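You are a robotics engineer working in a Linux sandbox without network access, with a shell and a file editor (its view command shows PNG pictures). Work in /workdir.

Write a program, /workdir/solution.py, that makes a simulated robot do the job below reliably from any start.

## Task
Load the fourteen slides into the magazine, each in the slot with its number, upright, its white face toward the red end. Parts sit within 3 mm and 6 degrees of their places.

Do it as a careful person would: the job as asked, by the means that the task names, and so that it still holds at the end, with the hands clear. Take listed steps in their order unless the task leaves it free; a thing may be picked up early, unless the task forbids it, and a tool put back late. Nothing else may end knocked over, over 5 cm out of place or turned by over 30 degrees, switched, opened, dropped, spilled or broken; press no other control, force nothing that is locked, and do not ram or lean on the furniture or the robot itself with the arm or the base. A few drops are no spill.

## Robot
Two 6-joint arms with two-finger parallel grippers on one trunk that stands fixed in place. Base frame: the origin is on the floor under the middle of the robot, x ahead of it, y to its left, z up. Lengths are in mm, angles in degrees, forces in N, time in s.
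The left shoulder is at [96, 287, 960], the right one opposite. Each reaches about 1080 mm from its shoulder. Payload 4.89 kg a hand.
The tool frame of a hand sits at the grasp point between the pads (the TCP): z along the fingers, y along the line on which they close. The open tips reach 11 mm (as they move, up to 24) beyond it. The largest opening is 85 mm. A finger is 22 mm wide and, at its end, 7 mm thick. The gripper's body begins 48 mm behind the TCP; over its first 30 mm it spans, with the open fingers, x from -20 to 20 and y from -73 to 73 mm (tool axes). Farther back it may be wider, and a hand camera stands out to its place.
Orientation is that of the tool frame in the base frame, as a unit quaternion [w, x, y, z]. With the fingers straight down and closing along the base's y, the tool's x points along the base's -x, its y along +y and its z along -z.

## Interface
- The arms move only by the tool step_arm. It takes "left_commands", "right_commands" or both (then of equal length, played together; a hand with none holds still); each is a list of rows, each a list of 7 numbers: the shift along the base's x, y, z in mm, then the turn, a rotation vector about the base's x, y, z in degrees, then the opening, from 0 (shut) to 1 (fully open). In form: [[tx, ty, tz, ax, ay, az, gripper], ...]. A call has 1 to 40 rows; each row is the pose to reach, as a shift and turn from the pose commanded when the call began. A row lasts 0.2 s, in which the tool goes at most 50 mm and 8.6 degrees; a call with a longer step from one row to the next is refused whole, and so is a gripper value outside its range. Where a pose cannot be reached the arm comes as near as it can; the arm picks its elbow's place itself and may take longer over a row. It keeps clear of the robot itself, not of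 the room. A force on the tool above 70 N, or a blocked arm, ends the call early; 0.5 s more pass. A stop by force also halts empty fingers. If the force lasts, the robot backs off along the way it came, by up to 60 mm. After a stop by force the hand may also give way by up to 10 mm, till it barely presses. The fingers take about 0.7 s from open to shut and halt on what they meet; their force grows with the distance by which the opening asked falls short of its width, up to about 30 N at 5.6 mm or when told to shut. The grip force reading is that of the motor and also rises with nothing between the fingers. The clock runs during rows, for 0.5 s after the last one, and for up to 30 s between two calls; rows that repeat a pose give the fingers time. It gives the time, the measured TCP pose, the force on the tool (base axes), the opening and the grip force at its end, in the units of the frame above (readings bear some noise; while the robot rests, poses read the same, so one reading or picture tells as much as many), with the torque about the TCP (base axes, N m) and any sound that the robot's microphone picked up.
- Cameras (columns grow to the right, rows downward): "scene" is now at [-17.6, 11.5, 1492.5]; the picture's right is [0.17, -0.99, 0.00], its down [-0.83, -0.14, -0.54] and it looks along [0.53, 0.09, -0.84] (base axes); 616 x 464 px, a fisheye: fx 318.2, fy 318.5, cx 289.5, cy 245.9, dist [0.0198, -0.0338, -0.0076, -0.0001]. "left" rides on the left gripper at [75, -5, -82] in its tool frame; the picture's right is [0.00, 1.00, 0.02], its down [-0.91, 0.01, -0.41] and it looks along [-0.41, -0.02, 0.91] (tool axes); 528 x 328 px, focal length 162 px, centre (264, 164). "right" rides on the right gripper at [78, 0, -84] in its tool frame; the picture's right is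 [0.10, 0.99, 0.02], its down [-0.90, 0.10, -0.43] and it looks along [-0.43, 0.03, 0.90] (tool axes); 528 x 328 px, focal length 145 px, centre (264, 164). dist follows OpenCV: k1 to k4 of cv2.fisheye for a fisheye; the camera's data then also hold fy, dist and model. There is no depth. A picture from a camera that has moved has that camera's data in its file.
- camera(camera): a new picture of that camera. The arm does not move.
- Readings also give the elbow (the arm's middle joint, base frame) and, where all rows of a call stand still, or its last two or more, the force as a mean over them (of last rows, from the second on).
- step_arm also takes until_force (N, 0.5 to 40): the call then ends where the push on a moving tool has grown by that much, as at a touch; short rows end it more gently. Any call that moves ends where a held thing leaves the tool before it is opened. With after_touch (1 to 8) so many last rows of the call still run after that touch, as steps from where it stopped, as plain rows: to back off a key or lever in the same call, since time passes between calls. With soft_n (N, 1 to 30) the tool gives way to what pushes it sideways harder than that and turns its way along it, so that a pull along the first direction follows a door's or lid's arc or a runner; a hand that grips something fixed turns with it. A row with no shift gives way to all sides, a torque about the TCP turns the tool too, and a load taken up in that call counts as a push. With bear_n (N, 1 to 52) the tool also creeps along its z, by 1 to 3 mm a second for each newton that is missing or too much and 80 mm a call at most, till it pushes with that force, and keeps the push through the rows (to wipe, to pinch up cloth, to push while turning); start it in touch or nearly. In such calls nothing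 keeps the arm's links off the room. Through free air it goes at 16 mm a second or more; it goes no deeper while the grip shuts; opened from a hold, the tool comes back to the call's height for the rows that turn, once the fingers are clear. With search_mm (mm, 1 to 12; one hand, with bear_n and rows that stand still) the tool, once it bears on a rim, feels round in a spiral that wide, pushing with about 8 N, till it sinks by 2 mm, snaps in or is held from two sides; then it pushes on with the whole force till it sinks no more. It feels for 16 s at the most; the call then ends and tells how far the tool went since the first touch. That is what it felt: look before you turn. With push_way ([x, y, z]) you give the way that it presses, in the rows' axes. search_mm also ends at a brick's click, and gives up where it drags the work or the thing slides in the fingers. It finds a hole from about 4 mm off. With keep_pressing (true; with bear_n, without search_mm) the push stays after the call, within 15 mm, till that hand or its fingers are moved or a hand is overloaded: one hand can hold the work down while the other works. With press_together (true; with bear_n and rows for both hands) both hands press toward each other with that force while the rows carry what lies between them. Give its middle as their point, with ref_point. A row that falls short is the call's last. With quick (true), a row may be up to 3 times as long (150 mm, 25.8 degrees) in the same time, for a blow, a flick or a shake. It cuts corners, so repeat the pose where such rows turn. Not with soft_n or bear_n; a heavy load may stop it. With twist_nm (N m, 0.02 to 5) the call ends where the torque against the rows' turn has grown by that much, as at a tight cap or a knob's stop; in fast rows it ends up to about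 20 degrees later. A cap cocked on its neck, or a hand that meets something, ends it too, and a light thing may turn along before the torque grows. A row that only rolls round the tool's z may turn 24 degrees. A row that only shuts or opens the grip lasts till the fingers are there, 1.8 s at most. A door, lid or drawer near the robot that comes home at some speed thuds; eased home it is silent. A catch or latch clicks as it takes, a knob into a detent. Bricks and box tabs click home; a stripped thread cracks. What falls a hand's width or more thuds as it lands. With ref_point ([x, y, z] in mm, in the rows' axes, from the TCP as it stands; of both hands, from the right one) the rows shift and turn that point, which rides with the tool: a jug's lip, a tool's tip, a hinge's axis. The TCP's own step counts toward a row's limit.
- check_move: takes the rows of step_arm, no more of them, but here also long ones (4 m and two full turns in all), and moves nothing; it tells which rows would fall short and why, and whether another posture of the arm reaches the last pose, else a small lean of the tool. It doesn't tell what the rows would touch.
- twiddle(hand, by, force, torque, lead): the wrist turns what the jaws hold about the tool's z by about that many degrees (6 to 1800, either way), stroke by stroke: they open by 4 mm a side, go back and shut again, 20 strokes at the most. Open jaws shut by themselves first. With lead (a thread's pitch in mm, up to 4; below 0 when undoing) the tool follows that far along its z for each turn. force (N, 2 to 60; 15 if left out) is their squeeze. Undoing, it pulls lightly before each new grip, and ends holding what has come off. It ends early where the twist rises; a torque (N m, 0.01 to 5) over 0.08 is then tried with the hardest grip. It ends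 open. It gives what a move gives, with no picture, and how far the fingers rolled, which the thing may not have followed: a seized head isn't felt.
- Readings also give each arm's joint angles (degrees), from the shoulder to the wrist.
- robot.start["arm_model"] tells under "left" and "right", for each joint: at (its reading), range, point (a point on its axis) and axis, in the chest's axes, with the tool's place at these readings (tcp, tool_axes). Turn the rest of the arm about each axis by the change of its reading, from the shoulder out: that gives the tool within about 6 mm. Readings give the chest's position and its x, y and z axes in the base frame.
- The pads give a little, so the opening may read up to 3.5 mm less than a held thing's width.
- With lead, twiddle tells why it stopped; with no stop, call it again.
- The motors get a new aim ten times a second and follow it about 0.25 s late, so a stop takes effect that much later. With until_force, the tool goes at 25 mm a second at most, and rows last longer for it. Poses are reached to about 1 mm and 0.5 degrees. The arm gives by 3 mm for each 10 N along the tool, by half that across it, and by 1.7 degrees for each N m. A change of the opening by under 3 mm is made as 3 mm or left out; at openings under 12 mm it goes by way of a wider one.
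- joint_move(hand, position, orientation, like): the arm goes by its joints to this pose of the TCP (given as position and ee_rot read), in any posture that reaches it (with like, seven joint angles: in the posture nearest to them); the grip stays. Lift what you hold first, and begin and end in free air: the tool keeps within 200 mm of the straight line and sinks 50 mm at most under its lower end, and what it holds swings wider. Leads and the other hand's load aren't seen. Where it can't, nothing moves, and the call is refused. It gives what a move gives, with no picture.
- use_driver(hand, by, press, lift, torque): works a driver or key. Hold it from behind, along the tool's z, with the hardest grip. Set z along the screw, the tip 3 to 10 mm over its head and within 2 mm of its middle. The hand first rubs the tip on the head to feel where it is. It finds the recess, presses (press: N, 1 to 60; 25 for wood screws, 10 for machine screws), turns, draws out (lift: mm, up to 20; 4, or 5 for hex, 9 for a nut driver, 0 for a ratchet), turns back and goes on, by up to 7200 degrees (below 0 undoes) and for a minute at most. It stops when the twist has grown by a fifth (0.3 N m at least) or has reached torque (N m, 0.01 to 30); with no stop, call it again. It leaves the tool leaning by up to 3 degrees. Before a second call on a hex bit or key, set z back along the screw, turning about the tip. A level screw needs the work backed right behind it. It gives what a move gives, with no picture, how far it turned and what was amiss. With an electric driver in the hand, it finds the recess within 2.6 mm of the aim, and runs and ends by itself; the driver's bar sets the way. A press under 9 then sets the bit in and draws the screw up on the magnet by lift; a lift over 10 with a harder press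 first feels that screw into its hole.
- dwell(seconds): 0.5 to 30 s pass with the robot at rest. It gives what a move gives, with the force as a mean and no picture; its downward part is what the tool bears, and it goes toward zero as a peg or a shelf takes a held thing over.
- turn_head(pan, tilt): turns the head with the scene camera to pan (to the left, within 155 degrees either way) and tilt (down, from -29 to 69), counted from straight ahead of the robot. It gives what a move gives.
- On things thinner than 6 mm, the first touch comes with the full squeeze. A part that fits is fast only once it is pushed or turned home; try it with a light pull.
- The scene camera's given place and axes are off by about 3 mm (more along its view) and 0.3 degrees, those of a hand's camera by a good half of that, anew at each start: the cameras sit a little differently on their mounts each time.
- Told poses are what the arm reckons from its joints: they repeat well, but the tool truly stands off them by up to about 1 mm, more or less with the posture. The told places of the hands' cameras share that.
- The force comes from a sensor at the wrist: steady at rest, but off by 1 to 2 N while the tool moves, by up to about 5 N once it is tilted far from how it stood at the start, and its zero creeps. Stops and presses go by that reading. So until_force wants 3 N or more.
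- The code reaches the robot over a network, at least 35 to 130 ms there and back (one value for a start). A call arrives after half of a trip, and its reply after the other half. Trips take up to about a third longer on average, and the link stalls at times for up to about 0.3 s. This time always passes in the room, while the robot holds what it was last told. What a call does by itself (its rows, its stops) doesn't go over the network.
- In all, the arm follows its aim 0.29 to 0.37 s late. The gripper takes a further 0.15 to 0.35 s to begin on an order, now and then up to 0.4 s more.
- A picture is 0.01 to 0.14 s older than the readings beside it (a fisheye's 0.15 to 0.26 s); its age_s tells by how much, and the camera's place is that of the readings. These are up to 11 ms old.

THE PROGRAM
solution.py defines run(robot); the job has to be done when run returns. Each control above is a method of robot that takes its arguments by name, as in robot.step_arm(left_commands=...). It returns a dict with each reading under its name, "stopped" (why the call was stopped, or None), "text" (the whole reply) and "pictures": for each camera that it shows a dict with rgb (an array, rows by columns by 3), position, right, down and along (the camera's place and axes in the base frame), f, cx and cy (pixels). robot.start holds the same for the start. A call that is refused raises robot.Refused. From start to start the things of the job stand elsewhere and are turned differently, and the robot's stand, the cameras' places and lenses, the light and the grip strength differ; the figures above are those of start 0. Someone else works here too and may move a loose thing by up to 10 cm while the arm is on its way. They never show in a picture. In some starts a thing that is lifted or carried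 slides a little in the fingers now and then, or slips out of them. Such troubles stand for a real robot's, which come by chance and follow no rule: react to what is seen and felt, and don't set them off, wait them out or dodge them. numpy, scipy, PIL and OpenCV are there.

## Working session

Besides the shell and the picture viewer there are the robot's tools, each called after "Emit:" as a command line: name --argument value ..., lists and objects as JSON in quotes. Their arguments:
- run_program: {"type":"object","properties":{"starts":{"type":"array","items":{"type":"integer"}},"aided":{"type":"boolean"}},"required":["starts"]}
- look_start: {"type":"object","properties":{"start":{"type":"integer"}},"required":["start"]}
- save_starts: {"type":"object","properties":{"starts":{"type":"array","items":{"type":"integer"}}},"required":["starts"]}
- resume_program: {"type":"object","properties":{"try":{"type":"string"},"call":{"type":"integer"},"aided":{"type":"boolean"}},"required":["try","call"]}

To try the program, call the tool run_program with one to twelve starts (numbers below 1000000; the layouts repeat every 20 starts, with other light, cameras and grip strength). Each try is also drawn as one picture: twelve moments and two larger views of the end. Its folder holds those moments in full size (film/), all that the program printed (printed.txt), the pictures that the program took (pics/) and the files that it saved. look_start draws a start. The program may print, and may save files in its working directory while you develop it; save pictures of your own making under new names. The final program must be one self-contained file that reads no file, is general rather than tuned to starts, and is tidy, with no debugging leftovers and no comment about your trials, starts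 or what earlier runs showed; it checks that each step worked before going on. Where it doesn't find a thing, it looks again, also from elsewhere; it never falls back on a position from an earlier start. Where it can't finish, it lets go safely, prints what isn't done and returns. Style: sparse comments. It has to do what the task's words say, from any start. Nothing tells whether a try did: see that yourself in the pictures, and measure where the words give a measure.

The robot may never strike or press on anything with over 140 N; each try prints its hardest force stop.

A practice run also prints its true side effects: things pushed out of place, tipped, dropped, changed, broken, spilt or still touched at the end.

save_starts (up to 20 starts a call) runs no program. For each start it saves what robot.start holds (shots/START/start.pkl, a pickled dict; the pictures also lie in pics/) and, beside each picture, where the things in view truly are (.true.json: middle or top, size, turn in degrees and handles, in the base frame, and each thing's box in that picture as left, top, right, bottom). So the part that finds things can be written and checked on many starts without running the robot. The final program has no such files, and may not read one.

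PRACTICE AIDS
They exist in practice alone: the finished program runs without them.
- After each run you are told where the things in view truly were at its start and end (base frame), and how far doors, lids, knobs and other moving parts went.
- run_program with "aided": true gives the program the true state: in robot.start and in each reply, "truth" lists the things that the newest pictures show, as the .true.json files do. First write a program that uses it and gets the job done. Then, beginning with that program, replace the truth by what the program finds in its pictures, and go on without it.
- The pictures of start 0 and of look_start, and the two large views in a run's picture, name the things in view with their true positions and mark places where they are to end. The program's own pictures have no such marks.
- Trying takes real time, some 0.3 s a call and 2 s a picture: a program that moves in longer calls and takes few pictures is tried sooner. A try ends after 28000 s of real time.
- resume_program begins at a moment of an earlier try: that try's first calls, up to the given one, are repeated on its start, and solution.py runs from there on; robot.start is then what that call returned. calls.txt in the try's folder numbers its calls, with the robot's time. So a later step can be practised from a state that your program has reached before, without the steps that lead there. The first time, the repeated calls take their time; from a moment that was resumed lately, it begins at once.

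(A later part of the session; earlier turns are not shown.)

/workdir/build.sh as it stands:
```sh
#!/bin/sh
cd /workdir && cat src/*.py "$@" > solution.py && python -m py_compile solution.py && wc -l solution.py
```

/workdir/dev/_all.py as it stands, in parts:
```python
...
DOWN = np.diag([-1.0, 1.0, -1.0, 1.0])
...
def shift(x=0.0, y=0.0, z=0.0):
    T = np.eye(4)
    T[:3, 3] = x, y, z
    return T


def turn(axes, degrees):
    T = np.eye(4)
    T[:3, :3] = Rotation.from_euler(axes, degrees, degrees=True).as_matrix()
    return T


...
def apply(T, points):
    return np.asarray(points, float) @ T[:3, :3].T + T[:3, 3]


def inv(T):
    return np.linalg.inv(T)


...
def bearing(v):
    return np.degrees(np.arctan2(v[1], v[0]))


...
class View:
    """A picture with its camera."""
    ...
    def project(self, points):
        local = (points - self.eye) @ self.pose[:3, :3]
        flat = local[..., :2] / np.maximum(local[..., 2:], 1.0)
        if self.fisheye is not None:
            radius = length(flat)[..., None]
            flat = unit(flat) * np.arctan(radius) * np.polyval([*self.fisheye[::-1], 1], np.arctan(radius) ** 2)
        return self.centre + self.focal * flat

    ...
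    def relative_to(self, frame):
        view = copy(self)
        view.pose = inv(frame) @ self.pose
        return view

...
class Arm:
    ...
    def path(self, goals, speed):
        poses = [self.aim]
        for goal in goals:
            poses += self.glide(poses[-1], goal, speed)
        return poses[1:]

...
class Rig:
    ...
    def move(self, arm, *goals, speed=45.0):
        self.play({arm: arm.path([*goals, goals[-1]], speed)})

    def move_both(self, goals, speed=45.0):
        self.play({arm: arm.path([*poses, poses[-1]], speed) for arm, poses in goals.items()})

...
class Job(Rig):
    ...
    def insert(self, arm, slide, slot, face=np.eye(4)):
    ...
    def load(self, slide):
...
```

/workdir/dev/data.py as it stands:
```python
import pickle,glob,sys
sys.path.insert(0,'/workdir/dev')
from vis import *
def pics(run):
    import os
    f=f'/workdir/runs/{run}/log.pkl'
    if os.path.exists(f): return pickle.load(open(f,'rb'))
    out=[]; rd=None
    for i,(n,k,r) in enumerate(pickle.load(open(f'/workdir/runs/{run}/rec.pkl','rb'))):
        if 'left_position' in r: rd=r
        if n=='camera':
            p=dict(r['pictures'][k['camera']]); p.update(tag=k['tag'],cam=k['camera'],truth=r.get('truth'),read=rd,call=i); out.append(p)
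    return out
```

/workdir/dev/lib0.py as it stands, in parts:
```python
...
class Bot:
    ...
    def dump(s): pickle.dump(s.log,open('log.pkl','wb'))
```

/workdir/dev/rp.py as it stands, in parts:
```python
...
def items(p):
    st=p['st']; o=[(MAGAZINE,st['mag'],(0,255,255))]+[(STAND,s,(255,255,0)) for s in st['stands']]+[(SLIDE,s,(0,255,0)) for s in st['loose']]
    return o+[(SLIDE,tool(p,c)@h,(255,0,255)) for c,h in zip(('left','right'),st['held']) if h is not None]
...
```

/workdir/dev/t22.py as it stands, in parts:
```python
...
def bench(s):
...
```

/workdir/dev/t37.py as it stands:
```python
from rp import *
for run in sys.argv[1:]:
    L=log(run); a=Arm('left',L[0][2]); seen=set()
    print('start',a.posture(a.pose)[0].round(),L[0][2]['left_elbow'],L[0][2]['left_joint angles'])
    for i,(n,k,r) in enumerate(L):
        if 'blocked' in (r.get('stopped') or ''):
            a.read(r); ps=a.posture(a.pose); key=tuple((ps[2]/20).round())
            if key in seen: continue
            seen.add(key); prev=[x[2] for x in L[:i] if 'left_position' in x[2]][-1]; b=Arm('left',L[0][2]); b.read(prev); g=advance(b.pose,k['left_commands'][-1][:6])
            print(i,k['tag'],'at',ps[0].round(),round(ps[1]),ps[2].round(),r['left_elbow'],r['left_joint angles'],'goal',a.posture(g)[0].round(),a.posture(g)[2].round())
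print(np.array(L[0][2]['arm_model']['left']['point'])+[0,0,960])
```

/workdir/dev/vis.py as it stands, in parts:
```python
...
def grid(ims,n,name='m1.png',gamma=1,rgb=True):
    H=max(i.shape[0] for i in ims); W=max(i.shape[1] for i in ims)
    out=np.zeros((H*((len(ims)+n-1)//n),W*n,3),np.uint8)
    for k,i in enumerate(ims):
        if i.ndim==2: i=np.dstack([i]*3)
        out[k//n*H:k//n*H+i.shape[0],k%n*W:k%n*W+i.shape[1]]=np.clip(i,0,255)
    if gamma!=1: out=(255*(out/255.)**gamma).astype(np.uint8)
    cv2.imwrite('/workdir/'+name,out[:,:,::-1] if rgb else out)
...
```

```bash
cd /workdir && ls runs/014_start8 runs/014_start8/film | head -40; python dev/t37.py 014_start8
```

```text
runs/014_start8:
calls.txt
film
film.png
notes.txt
pics
printed.txt
rec.pkl
solution.py

runs/014_start8/film:
00_0s.png
01_47s.png
02_104s.png
03_225s.png
04_350s.png
05_544s.png
06_753s.png
07_935s.png
08_1158s.png
09_1588s.png
10_1955s.png
11_2327s.png
start [-5.  0. -0.  5.] [43.0, 415.1, 1385.1] [5.4, -2.3, 0.0, 108.4, 106.0, 90.0, 5.3]
428 search/survey/travel/park/cross/move at [ 6. -7. -1. -6.] 91 [ 501.  469. 1326.] [116.0, 419.0, 1380.8] [-6.4, 7.5, 0.0, 90.5, 105.0, 89.2, -6.0] goal [ 3.  0.  0. -3.] [ 363.  437. 1412.]
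655 search/survey/travel/park/cross/move at [ 6. -6. -0. -5.] 91 [ 491.  464. 1333.] [104.0, 417.9, 1382.9] [-6.1, 5.9, 0.0, 91.5, 103.6, 89.3, -5.8] goal [ 3.  0.  0. -3.] [ 362.  438. 1412.]
758 search/survey/travel/cross/move at [ 5. -5.  1.  0.] 95 [ 461.  452. 1336.] [72.8, 413.9, 1385.2] [-4.8, 1.7, 0.0, 95.5, 102.5, 91.3, 0.1] goal [  7. -22.   4.  11.] [ 730.  501. 1105.]
920 search/survey/travel/cross/move at [  6.  -1.  -1. -10.] 96 [ 439.  461. 1356.] [51.2, 412.0, 1385.2] [-6.2, -1.3, 0.0, 95.5, 95.7, 89.0, -10.0] goal [ 12. -10.  -6. -32.] [ 778.  572. 1101.]
1070 search/survey/travel/park/cross/move at [ 6. -5. -1. -5.] 92 [ 483.  461. 1340.] [95.1, 417.0, 1384.1] [-5.9, 4.6, 0.0, 91.8, 101.9, 89.2, -5.6] goal [ 4. -0. -0. -4.] [ 362.  439. 1412.]
1174 search/survey/travel/cross/move at [ 6. -4. -0. -5.] 96 [ 441.  459. 1348.] [54.0, 412.0, 1384.9] [-5.9, -0.9, 0.0, 96.3, 99.4, 89.7, -4.8] goal [ 10. -22.  -2.  -5.] [ 715.  535. 1106.]
[[  60.   420.   960. ]
 [  47.   282.6  960. ]
 [  47.   282.6  960. ]
 [  42.5  414.6 1384.7]
 [ 417.5  379.  1276. ]
 [ 405.5  252.6 1276. ]
 [ 504.9  243.1 1175.9]]
```

View /workdir/runs/014_start8/film.png

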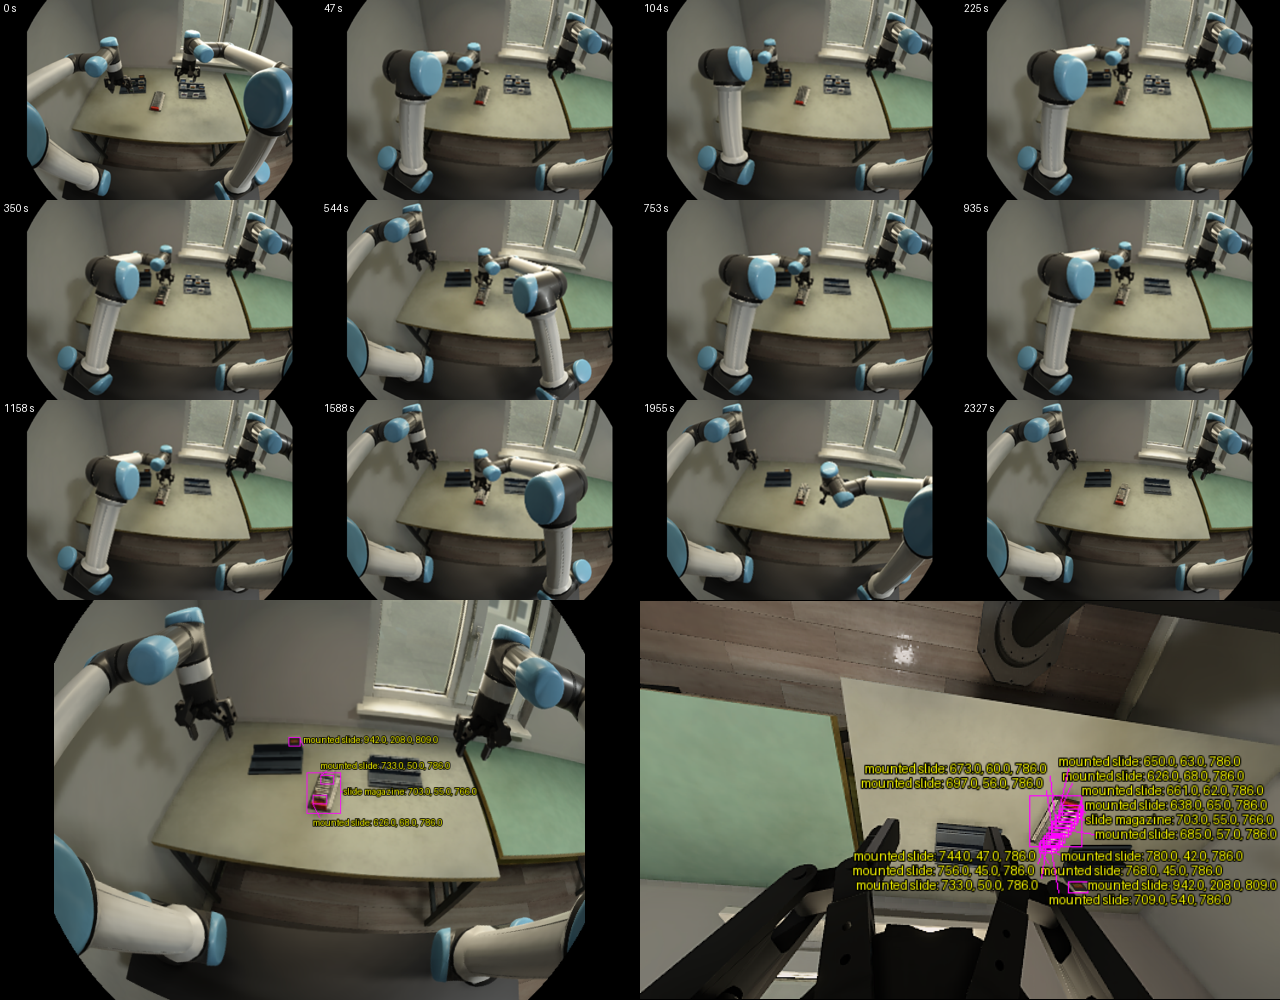

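```bash
cd /workdir && grep -h turn_head runs/*/calls.txt | sed 's/^[0-9]* *//' | cut -c1-100 | awk '{$1="";print}' | sort | uniq -c | sort -rn | head; ls dev; ls *.png
```

```text
     33  s turn_head
_all.py
bands.pkl
cal.pkl
cal0.pkl
cands.pkl
common.py
data.py
drop.py
ed.py
ex1.py
ex2.py
ex3.py
ex4.py
ex5.py
ex6.py
ex7.py
font.pkl
frames.pkl
geo1.py
lib0.py
mkdrop.sh
n.sh
rec.py
rp.py
rp2.py
setfont.py
surv013.pkl
t1.py
t10.py
t11.py
t12.py
t13.py
t14.py
t15.py
t16.py
t17.py
t18.py
t19.py
t2.py
t20.py
t21.py
t22.py
t23.py
t24.py
t25.py
t26.py
t27.py
t28.py
t29.py
t3.py
t30.py
t31.py
t32.py
t33.py
t34.py
t35.py
t36.py
t37.py
t38.py
t39.py
t4.py
t40.py
t5.py
t6.py
t7.py
t8.py
t9.py
tail.py
vis.py
m1.png
m2.png
```

```bash
cd /workdir && cat > dev/ex8.py <<'EOF'

import pickle
def run(robot):
    job = Job(robot); L, R = job.arms; out = []
    job.move_both({L: [shift(430, 60, 1100) @ DOWN], R: [R.home]})
    for pan, tilt in ((5, 46), (50, 20), (95, 10)):
        robot.turn_head(pan=pan, tilt=tilt)
        r = robot.camera(camera="scene"); out.append(r["pictures"]["scene"])
    job.move(R, shift(430, -300, 1250) @ turn("x", 52) @ DOWN)
    out.append(robot.camera(camera="right")["pictures"]["right"])
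    pickle.dump(out, open("ex8.pkl", "wb"))
EOF
./build.sh dev/ex8.py
```

```text
1477 solution.py
```

Emit:
run_program --starts '[8,0]' --aided true

```text
start 8: the program ran to its end; ended at 9 s after 9 calls; force stops 0; side effects: none; picture: runs/015_start8/film.png
truly, at the start (base frame, mm): slide magazine middle [703.0, 55.0, 766.0], turned -9.0 degrees; mounted slide middle [941.0, 208.0, 809.0], turned 96.0 degrees; mounted slide middle [830.0, -151.0, 797.0], turned -91.0 degrees; mounted slide middle [812.0, 196.0, 785.0], turned 96.0 degrees; mounted slide middle [749.0, -150.0, 784.0], turned -91.0 degrees; mounted slide middle [753.0, -247.0, 784.0], turned -89.0 degrees; mounted slide middle [828.0, -229.0, 797.0], turned -91.0 degrees; mounted slide middle [926.0, 363.0, 809.0], turned -84.0 degrees; mounted slide middle [893.0, -230.0, 809.0], turned -91.0 degrees; mounted slide middle [789.0, 283.0, 784.0], turned 87.0 degrees; mounted slide middle [862.0, 357.0, 797.0], turned -84.0 degrees; mounted slide middle [827.0, -307.0, 797.0], turned 89.0 degrees; mounted slide middle [877.0, 202.0, 797.0], turned -84.0 degrees; mounted slide middle [895.0, -152.0, 809.0], turned 89.0 degrees; mounted slide middle [869.0, 279.0, 797.0], turned 96.0 degrees; sorting stand middle [828.0, -229.0, 772.0], turned -91.0 degrees
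truly, at the end (base frame, mm): slide magazine middle [703.0, 55.0, 766.0], turned -9.0 degrees; mounted slide middle [941.0, 208.0, 809.0], turned 96.0 degrees; mounted slide middle [830.0, -151.0, 797.0], turned -91.0 degrees; mounted slide middle [812.0, 196.0, 785.0], turned 96.0 degrees; mounted slide middle [749.0, -150.0, 784.0], turned -91.0 degrees; mounted slide middle [753.0, -247.0, 784.0], turned -89.0 degrees; mounted slide middle [828.0, -229.0, 797.0], turned -91.0 degrees; mounted slide middle [926.0, 363.0, 809.0], turned -84.0 degrees; mounted slide middle [789.0, 283.0, 784.0], turned 87.0 degrees; mounted slide middle [862.0, 357.0, 797.0], turned -84.0 degrees; mounted slide middle [827.0, -307.0, 797.0], turned 89.0 degrees; mounted slide middle [877.0, 202.0, 797.0], turned -84.0 degrees; mounted slide middle [895.0, -152.0, 809.0], turned 89.0 degrees; mounted slide middle [869.0, 279.0, 797.0], turned 96.0 degrees

start 0: the program ran to its end; ended at 11 s after 9 calls; force stops 0; side effects: none; picture: runs/015_start0/film.png
truly, at the start (base frame, mm): slide magazine middle [772.0, 113.0, 756.0], turned -178.0 degrees; mounted slide middle [940.0, -138.0, 798.0], turned -117.0 degrees; mounted slide middle [888.0, 553.0, 786.0], turned 59.0 degrees; mounted slide middle [751.0, 453.0, 774.0], turned 59.0 degrees; mounted slide middle [882.0, -109.0, 786.0], turned 63.0 degrees; mounted slide middle [807.0, 419.0, 786.0], turned 59.0 degrees; mounted slide middle [786.0, 538.0, 773.0], turned -115.0 degrees; mounted slide middle [847.0, -179.0, 786.0], turned 63.0 degrees; mounted slide middle [943.0, 519.0, 798.0], turned 59.0 degrees; mounted slide middle [847.0, 486.0, 786.0], turned -121.0 degrees; mounted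 slide middle [810.0, -75.0, 773.0], turned -114.0 degrees; mounted slide middle [863.0, 386.0, 798.0], turned 59.0 degrees; mounted slide middle [975.0, -68.0, 798.0], turned -116.0 degrees; mounted slide middle [916.0, -39.0, 786.0], turned -116.0 degrees; mounted slide middle [858.0, -11.0, 774.0], turned 64.0 degrees; sorting stand middle [847.0, 486.0, 761.0], turned -121.0 degrees
truly, at the end (base frame, mm): slide magazine middle [772.0, 113.0, 756.0], turned -178.0 degrees; mounted slide middle [940.0, -138.0, 798.0], turned -117.0 degrees; mounted slide middle [888.0, 553.0, 786.0], turned 59.0 degrees; mounted slide middle [751.0, 453.0, 774.0], turned 59.0 degrees; mounted slide middle [882.0, -109.0, 786.0], turned 63.0 degrees; mounted slide middle [807.0, 419.0, 786.0], turned 59.0 degrees; mounted slide middle [786.0, 538.0, 773.0], turned -115.0 degrees; mounted slide middle [847.0, -179.0, 786.0], turned 63.0 degrees; mounted slide middle [943.0, 519.0, 798.0], turned 59.0 degrees; mounted slide middle [847.0, 486.0, 786.0], turned -121.0 degrees; mounted slide middle [810.0, -75.0, 773.0], turned -114.0 degrees; mounted slide middle [863.0, 386.0, 798.0], turned 59.0 degrees; mounted slide middle [975.0, -68.0, 798.0], turned -116.0 degrees; mounted slide middle [916.0, -39.0, 786.0], turned -116.0 degrees; mounted slide middle [858.0, -11.0, 774.0], turned 64.0 degrees
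```

```bash
cd /workdir && cat > dev/t41.py <<'EOF'
from common import *
ims=[]
for s in (8,0):
    P=pickle.load(open(f'runs/015_start{s}/ex8.pkl','rb'))
    for p in P[1:]: ims.append(cv2.resize(p['rgb'],(616,464)) if p['rgb'].shape[0]!=464 else p['rgb'])
grid(ims,3,gamma=.7)
EOF
python dev/t41.py
```

```text
(no output)
```

View /workdir/m1.png

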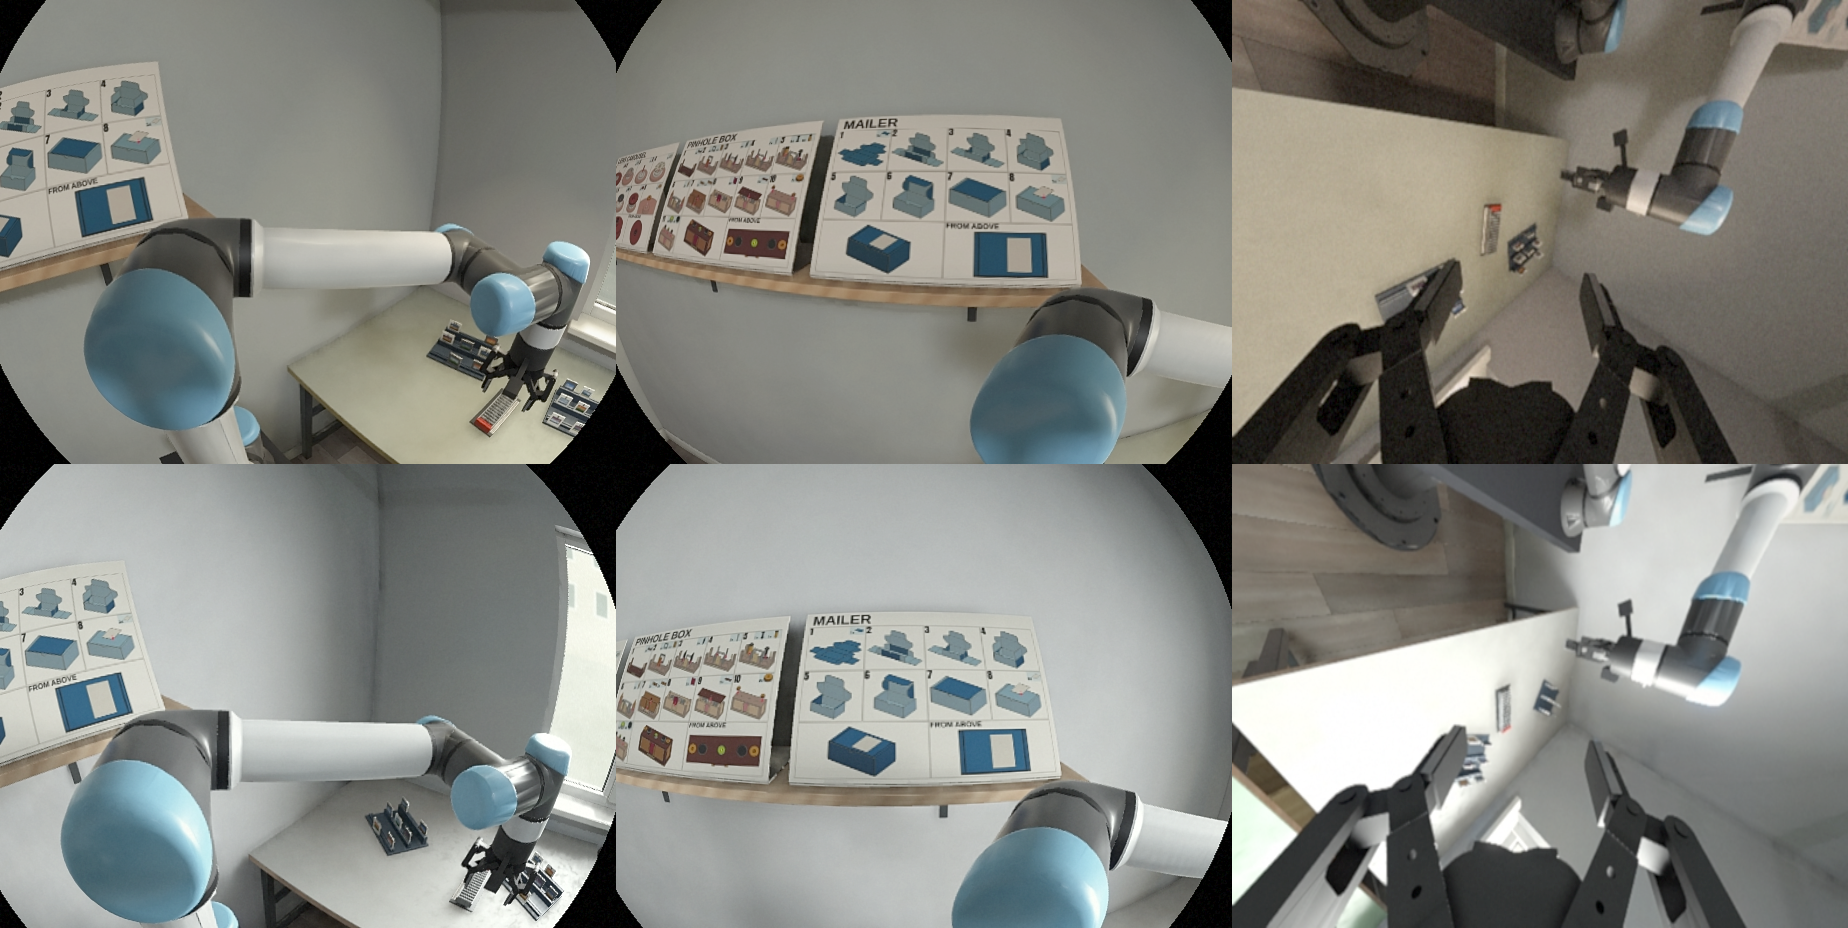

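```bash
cd /workdir && cat > /tmp/a.py <<'EOF'
import sys; sys.path.insert(0,'/workdir/dev')
from t22 import *
FR=pickle.load(open('dev/frames.pkl','rb'))
for s,F in FR.items():
    b=bench(s); st=pickle.load(open(f'shots/{s}/start.pkl','rb'))
    print(s,round(bearing(F[:3,0]),1),'base',apply(inv(F),b.arms[0].base).round(),'elbow',apply(inv(F),st['left_elbow']).round(),'mid',apply(inv(F),b.middle).round(),'stands',[apply(inv(F),x[:3,3])[:2].round() for x in b.stands])
EOF
python /tmp/a.py
sed -i 's/shift(430, 60, 1100)/shift(780, 60, 1000)/; s/(50, 20), (95, 10)/(45, 30), (80, 10)/; /turn("x", 52)/d; /camera="right"/d' dev/ex8.py; ./build.sh dev/ex8.py
```

```text
0 6.8 base [-350.  970.  221.] elbow [-303.  970.  643.] mid [388. 624.   0.] stands [array([439., 943.]), array([404., 348.])]
1 -2.8 base [-196.  997.  223.] elbow [-195.  990.  648.] mid [450. 668.   0.] stands [array([461., 946.]), array([489., 406.])]
2 -6.0 base [-250.  965.  227.] elbow [-212.  961.  650.] mid [390. 658.   0.] stands [array([384., 427.]), array([452., 882.])]
3 0.0 base [-346.  959.  212.] elbow [-274.  946.  631.] mid [390. 612.   0.] stands [array([432., 349.]), array([401., 878.])]
4 0.0 base [-291.  986.  227.] elbow [-335.  974.  650.] mid [374. 628.   0.] stands [array([404., 369.]), array([408., 874.])]
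5 0.7 base [-172.  887.  216.] elbow [-164.  882.  641.] mid [426. 650.   0.] stands [array([477., 909.]), array([480., 418.])]
6 0.2 base [-182.  974.  224.] elbow [-129.  991.  645.] mid [424. 652.   0.] stands [array([463., 910.]), array([418., 391.])]
7 1.5 base [-147.  966.  229.] elbow [-165.  962.  654.] mid [422. 612.   0.] stands [array([458., 345.]), array([419., 865.])]
8 -1.7 base [-319.  996.  210.] elbow [-336.  991.  635.] mid [432. 634.   0.] stands [array([468., 371.]), array([494., 880.])]
9 -2.0 base [-197.  975.  210.] elbow [-173.  967.  634.] mid [428. 634.   0.] stands [array([427., 380.]), array([463., 909.])]
1475 solution.py
```

Emit:
run_program --starts '[8,5]' --aided true

```text
start 8: the program ran to its end; ended at 7 s after 7 calls; force stops 0; side effects: none; picture: runs/016_start8/film.png
truly, at the start (base frame, mm): slide magazine middle [703.0, 55.0, 766.0], turned -9.0 degrees; mounted slide middle [941.0, 208.0, 809.0], turned 96.0 degrees; mounted slide middle [830.0, -151.0, 797.0], turned -91.0 degrees; mounted slide middle [812.0, 196.0, 785.0], turned 96.0 degrees; mounted slide middle [749.0, -150.0, 784.0], turned -91.0 degrees; mounted slide middle [753.0, -247.0, 784.0], turned -89.0 degrees; mounted slide middle [828.0, -229.0, 797.0], turned -91.0 degrees; mounted slide middle [926.0, 363.0, 809.0], turned -84.0 degrees; mounted slide middle [893.0, -230.0, 809.0], turned -91.0 degrees; mounted slide middle [789.0, 283.0, 784.0], turned 87.0 degrees; mounted slide middle [862.0, 357.0, 797.0], turned -84.0 degrees; mounted slide middle [827.0, -307.0, 797.0], turned 89.0 degrees; mounted slide middle [877.0, 202.0, 797.0], turned -84.0 degrees; mounted slide middle [895.0, -152.0, 809.0], turned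 89.0 degrees; mounted slide middle [869.0, 279.0, 797.0], turned 96.0 degrees; sorting stand middle [828.0, -229.0, 772.0], turned -91.0 degrees
truly, at the end (base frame, mm): slide magazine middle [703.0, 55.0, 766.0], turned -9.0 degrees; mounted slide middle [941.0, 208.0, 809.0], turned 96.0 degrees; mounted slide middle [830.0, -151.0, 797.0], turned -91.0 degrees; mounted slide middle [812.0, 196.0, 785.0], turned 96.0 degrees; mounted slide middle [749.0, -150.0, 784.0], turned -91.0 degrees; mounted slide middle [753.0, -247.0, 784.0], turned -89.0 degrees; mounted slide middle [828.0, -229.0, 797.0], turned -91.0 degrees; mounted slide middle [926.0, 363.0, 809.0], turned -84.0 degrees; mounted slide middle [893.0, -230.0, 809.0], turned -91.0 degrees; mounted slide middle [789.0, 283.0, 784.0], turned 87.0 degrees; mounted slide middle [862.0, 357.0, 797.0], turned -84.0 degrees; mounted slide middle [827.0, -307.0, 797.0], turned 89.0 degrees; mounted slide middle [877.0, 202.0, 797.0], turned -84.0 degrees; mounted slide middle [895.0, -152.0, 809.0], turned 89.0 degrees; mounted slide middle [869.0, 279.0, 797.0], turned 96.0 degrees; sorting stand middle [869.0, 279.0, 772.0], turned -84.0 degrees

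start 5: the program ran to its end; ended at 8 s after 7 calls; force stops 0; side effects: none; picture: runs/016_start5/film.png
truly, at the start (base frame, mm): slide magazine middle [556.0, 162.0, 760.0], turned 40.0 degrees; mounted slide middle [659.0, 435.0, 778.0], turned 93.0 degrees; mounted slide middle [675.0, 367.0, 778.0], turned 97.0 degrees; mounted slide middle [789.0, 388.0, 803.0], turned -77.0 degrees; mounted slide middle [691.0, 526.0, 791.0], turned 103.0 degrees; mounted slide middle [726.0, 373.0, 791.0], turned 103.0 degrees; mounted slide middle [754.0, 540.0, 803.0], turned 103.0 degrees; mounted slide middle [708.0, 450.0, 791.0], turned -77.0 degrees; mounted slide middle [654.0, 20.0, 778.0], turned 104.0 degrees; mounted slide middle [781.0, -29.0, 803.0], turned -79.0 degrees; mounted slide middle [667.0, -61.0, 778.0], turned 96.0 degrees; mounted slide middle [702.0, 35.0, 791.0], turned -79.0 degrees; mounted slide middle [718.0, -41.0, 791.0], turned -79.0 degrees; mounted slide middle [766.0, 48.0, 803.0], turned 101.0 degrees; mounted slide middle [733.0, -118.0, 791.0], turned -79.0 degrees; sorting stand middle [708.0, 450.0, 766.0], turned -77.0 degrees
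truly, at the end (base frame, mm): slide magazine middle [556.0, 162.0, 760.0], turned 40.0 degrees; mounted slide middle [659.0, 435.0, 778.0], turned 93.0 degrees; mounted slide middle [675.0, 367.0, 778.0], turned 97.0 degrees; mounted slide middle [789.0, 388.0, 803.0], turned -77.0 degrees; mounted slide middle [691.0, 526.0, 791.0], turned 103.0 degrees; mounted slide middle [726.0, 373.0, 791.0], turned 103.0 degrees; mounted slide middle [754.0, 540.0, 803.0], turned 103.0 degrees; mounted slide middle [708.0, 450.0, 791.0], turned -77.0 degrees; mounted slide middle [654.0, 20.0, 778.0], turned 104.0 degrees; mounted slide middle [781.0, -29.0, 803.0], turned -79.0 degrees; mounted slide middle [667.0, -61.0, 778.0], turned 96.0 degrees; mounted slide middle [702.0, 35.0, 791.0], turned -79.0 degrees; mounted slide middle [718.0, -41.0, 791.0], turned -79.0 degrees; mounted slide middle [766.0, 48.0, 803.0], turned 101.0 degrees; mounted slide middle [733.0, -118.0, 791.0], turned -79.0 degrees; sorting stand middle [718.0, -41.0, 766.0], turned -79.0 degrees
```

```bash
cd /workdir && cat > dev/t41.py <<'EOF'
from common import *
FR=pickle.load(open('dev/frames.pkl','rb'))
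u,v,z,w=map(float,sys.argv[1:5]); ims=[]
for s in (8,5):
    P=pickle.load(open(f'runs/016_start{s}/ex8.pkl','rb'))
    for p in P[1:]:
        V=View(p); im=p['rgb'].copy()
        for a,b in (((u,v,z),(-900,v,z)),((u,v,z),(u,w,z)),((0,w,0),(700,w,0)),((0,w,0),(0,0,0)),((0,0,0),(700,0,0)),((700,w,0),(700,0,0))):
            for q in V.project(apply(FR[s],np.linspace(a,b,25))): cv2.circle(im,tuple(q.round().astype(int)),1,(255,0,0),-1)
        ims.append(im)
grid(ims,2,gamma=.7)
EOF
python dev/t41.py -270 1050 590 1300
```

```text
(no output)
```

View /workdir/m1.png

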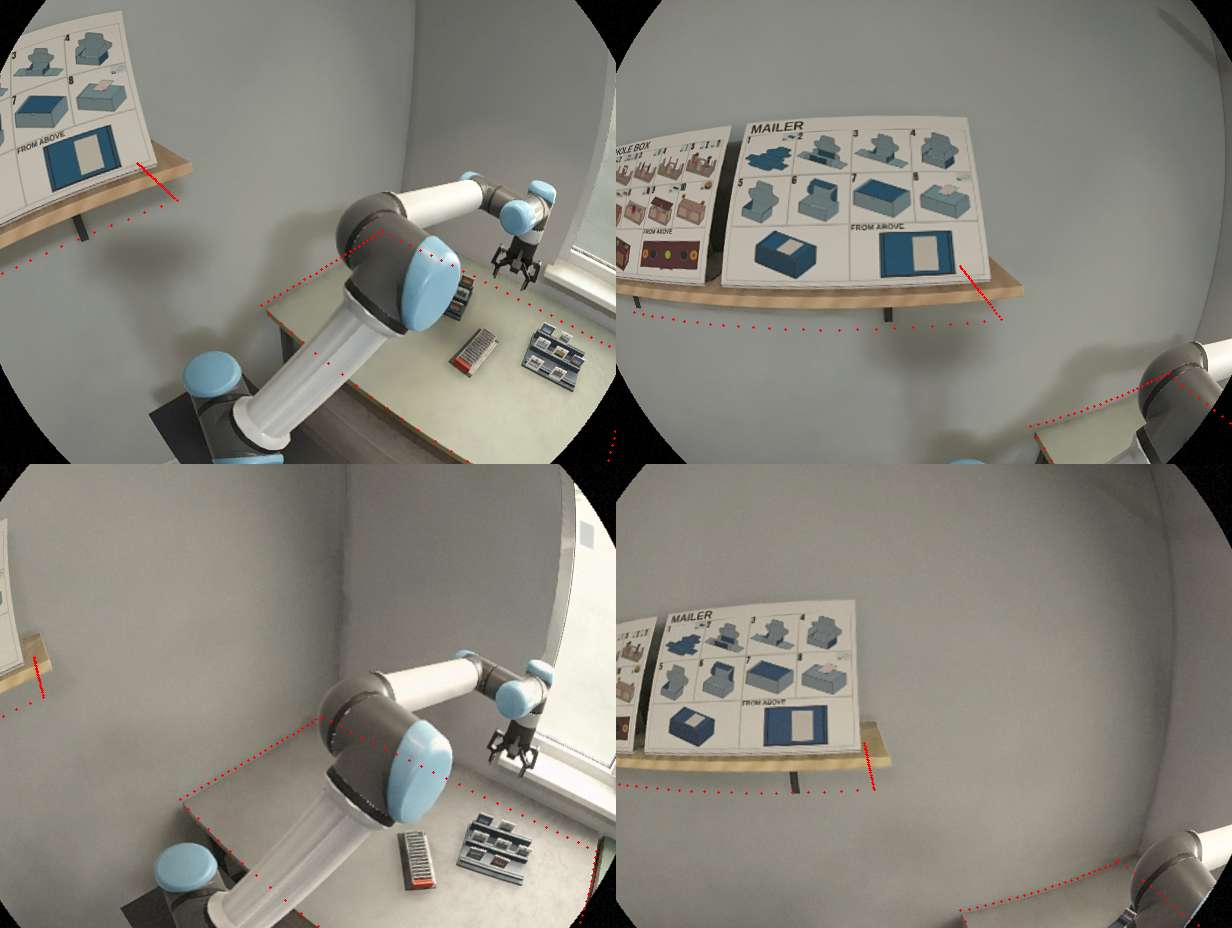

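```bash
cd /workdir && cat > /tmp/a.py <<'EOF'
import sys; sys.path.insert(0,'/workdir/dev')
from common import *
from scipy.optimize import least_squares
FR=pickle.load(open('dev/frames.pkl','rb'))
V=[View(p).relative_to(FR[s]) for s in (8,5) for p in pickle.load(open(f'runs/016_start{s}/ex8.pkl','rb'))[1:]]
for nm,px in (('corner',[(192,163),(407,286),(51,201),(275,293)]),('cardtop',[(122,11),(352,117),(7,55),(240,136)]),('cardbot',[(157,165),(374,279),(22,200),(244,286)])):
    r=least_squares(lambda p:np.concatenate([v.project(p)-q for v,q in zip(V,px)]),[-270,1050,600]); print(nm,r.x,r.fun)
for v,q in ((V[0],(266,312)),(V[2],(184,342))):
    print(least_squares(lambda p:v.project(np.r_[p,0])-q,[0,1250]).x)
for v,q in ((V[2],(590,372)),(V[0],(598,328))):
    print(least_squares(lambda p:v.project(np.r_[p,0])-q,[700,50]).x)
print('sill',least_squares(lambda p:np.r_[V[0].project(p)-(545,270),V[2].project(p)-(512,300)],[700,500,150]).x)
EOF
python /tmp/a.py
```

```text
corner [-241.   1045.    640.43] [-1.86  0.21  0.43  1.36 -0.41 -4.03  0.69  2.92]
cardtop [-285.6  1200.67  896.12] [-0.96 -1.38  0.06  0.96  0.17 -1.22  0.15  1.59]
cardbot [-287.98 1060.25  650.56] [-1.61 -1.71  0.31  0.94  0.24 -0.92  0.4   2.09]
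[  -5.93 1262.55]
[  -4.9  1264.81]
[763.    47.53]
[774.86 185.15]
sill [1119.68  499.28  -84.69]
```

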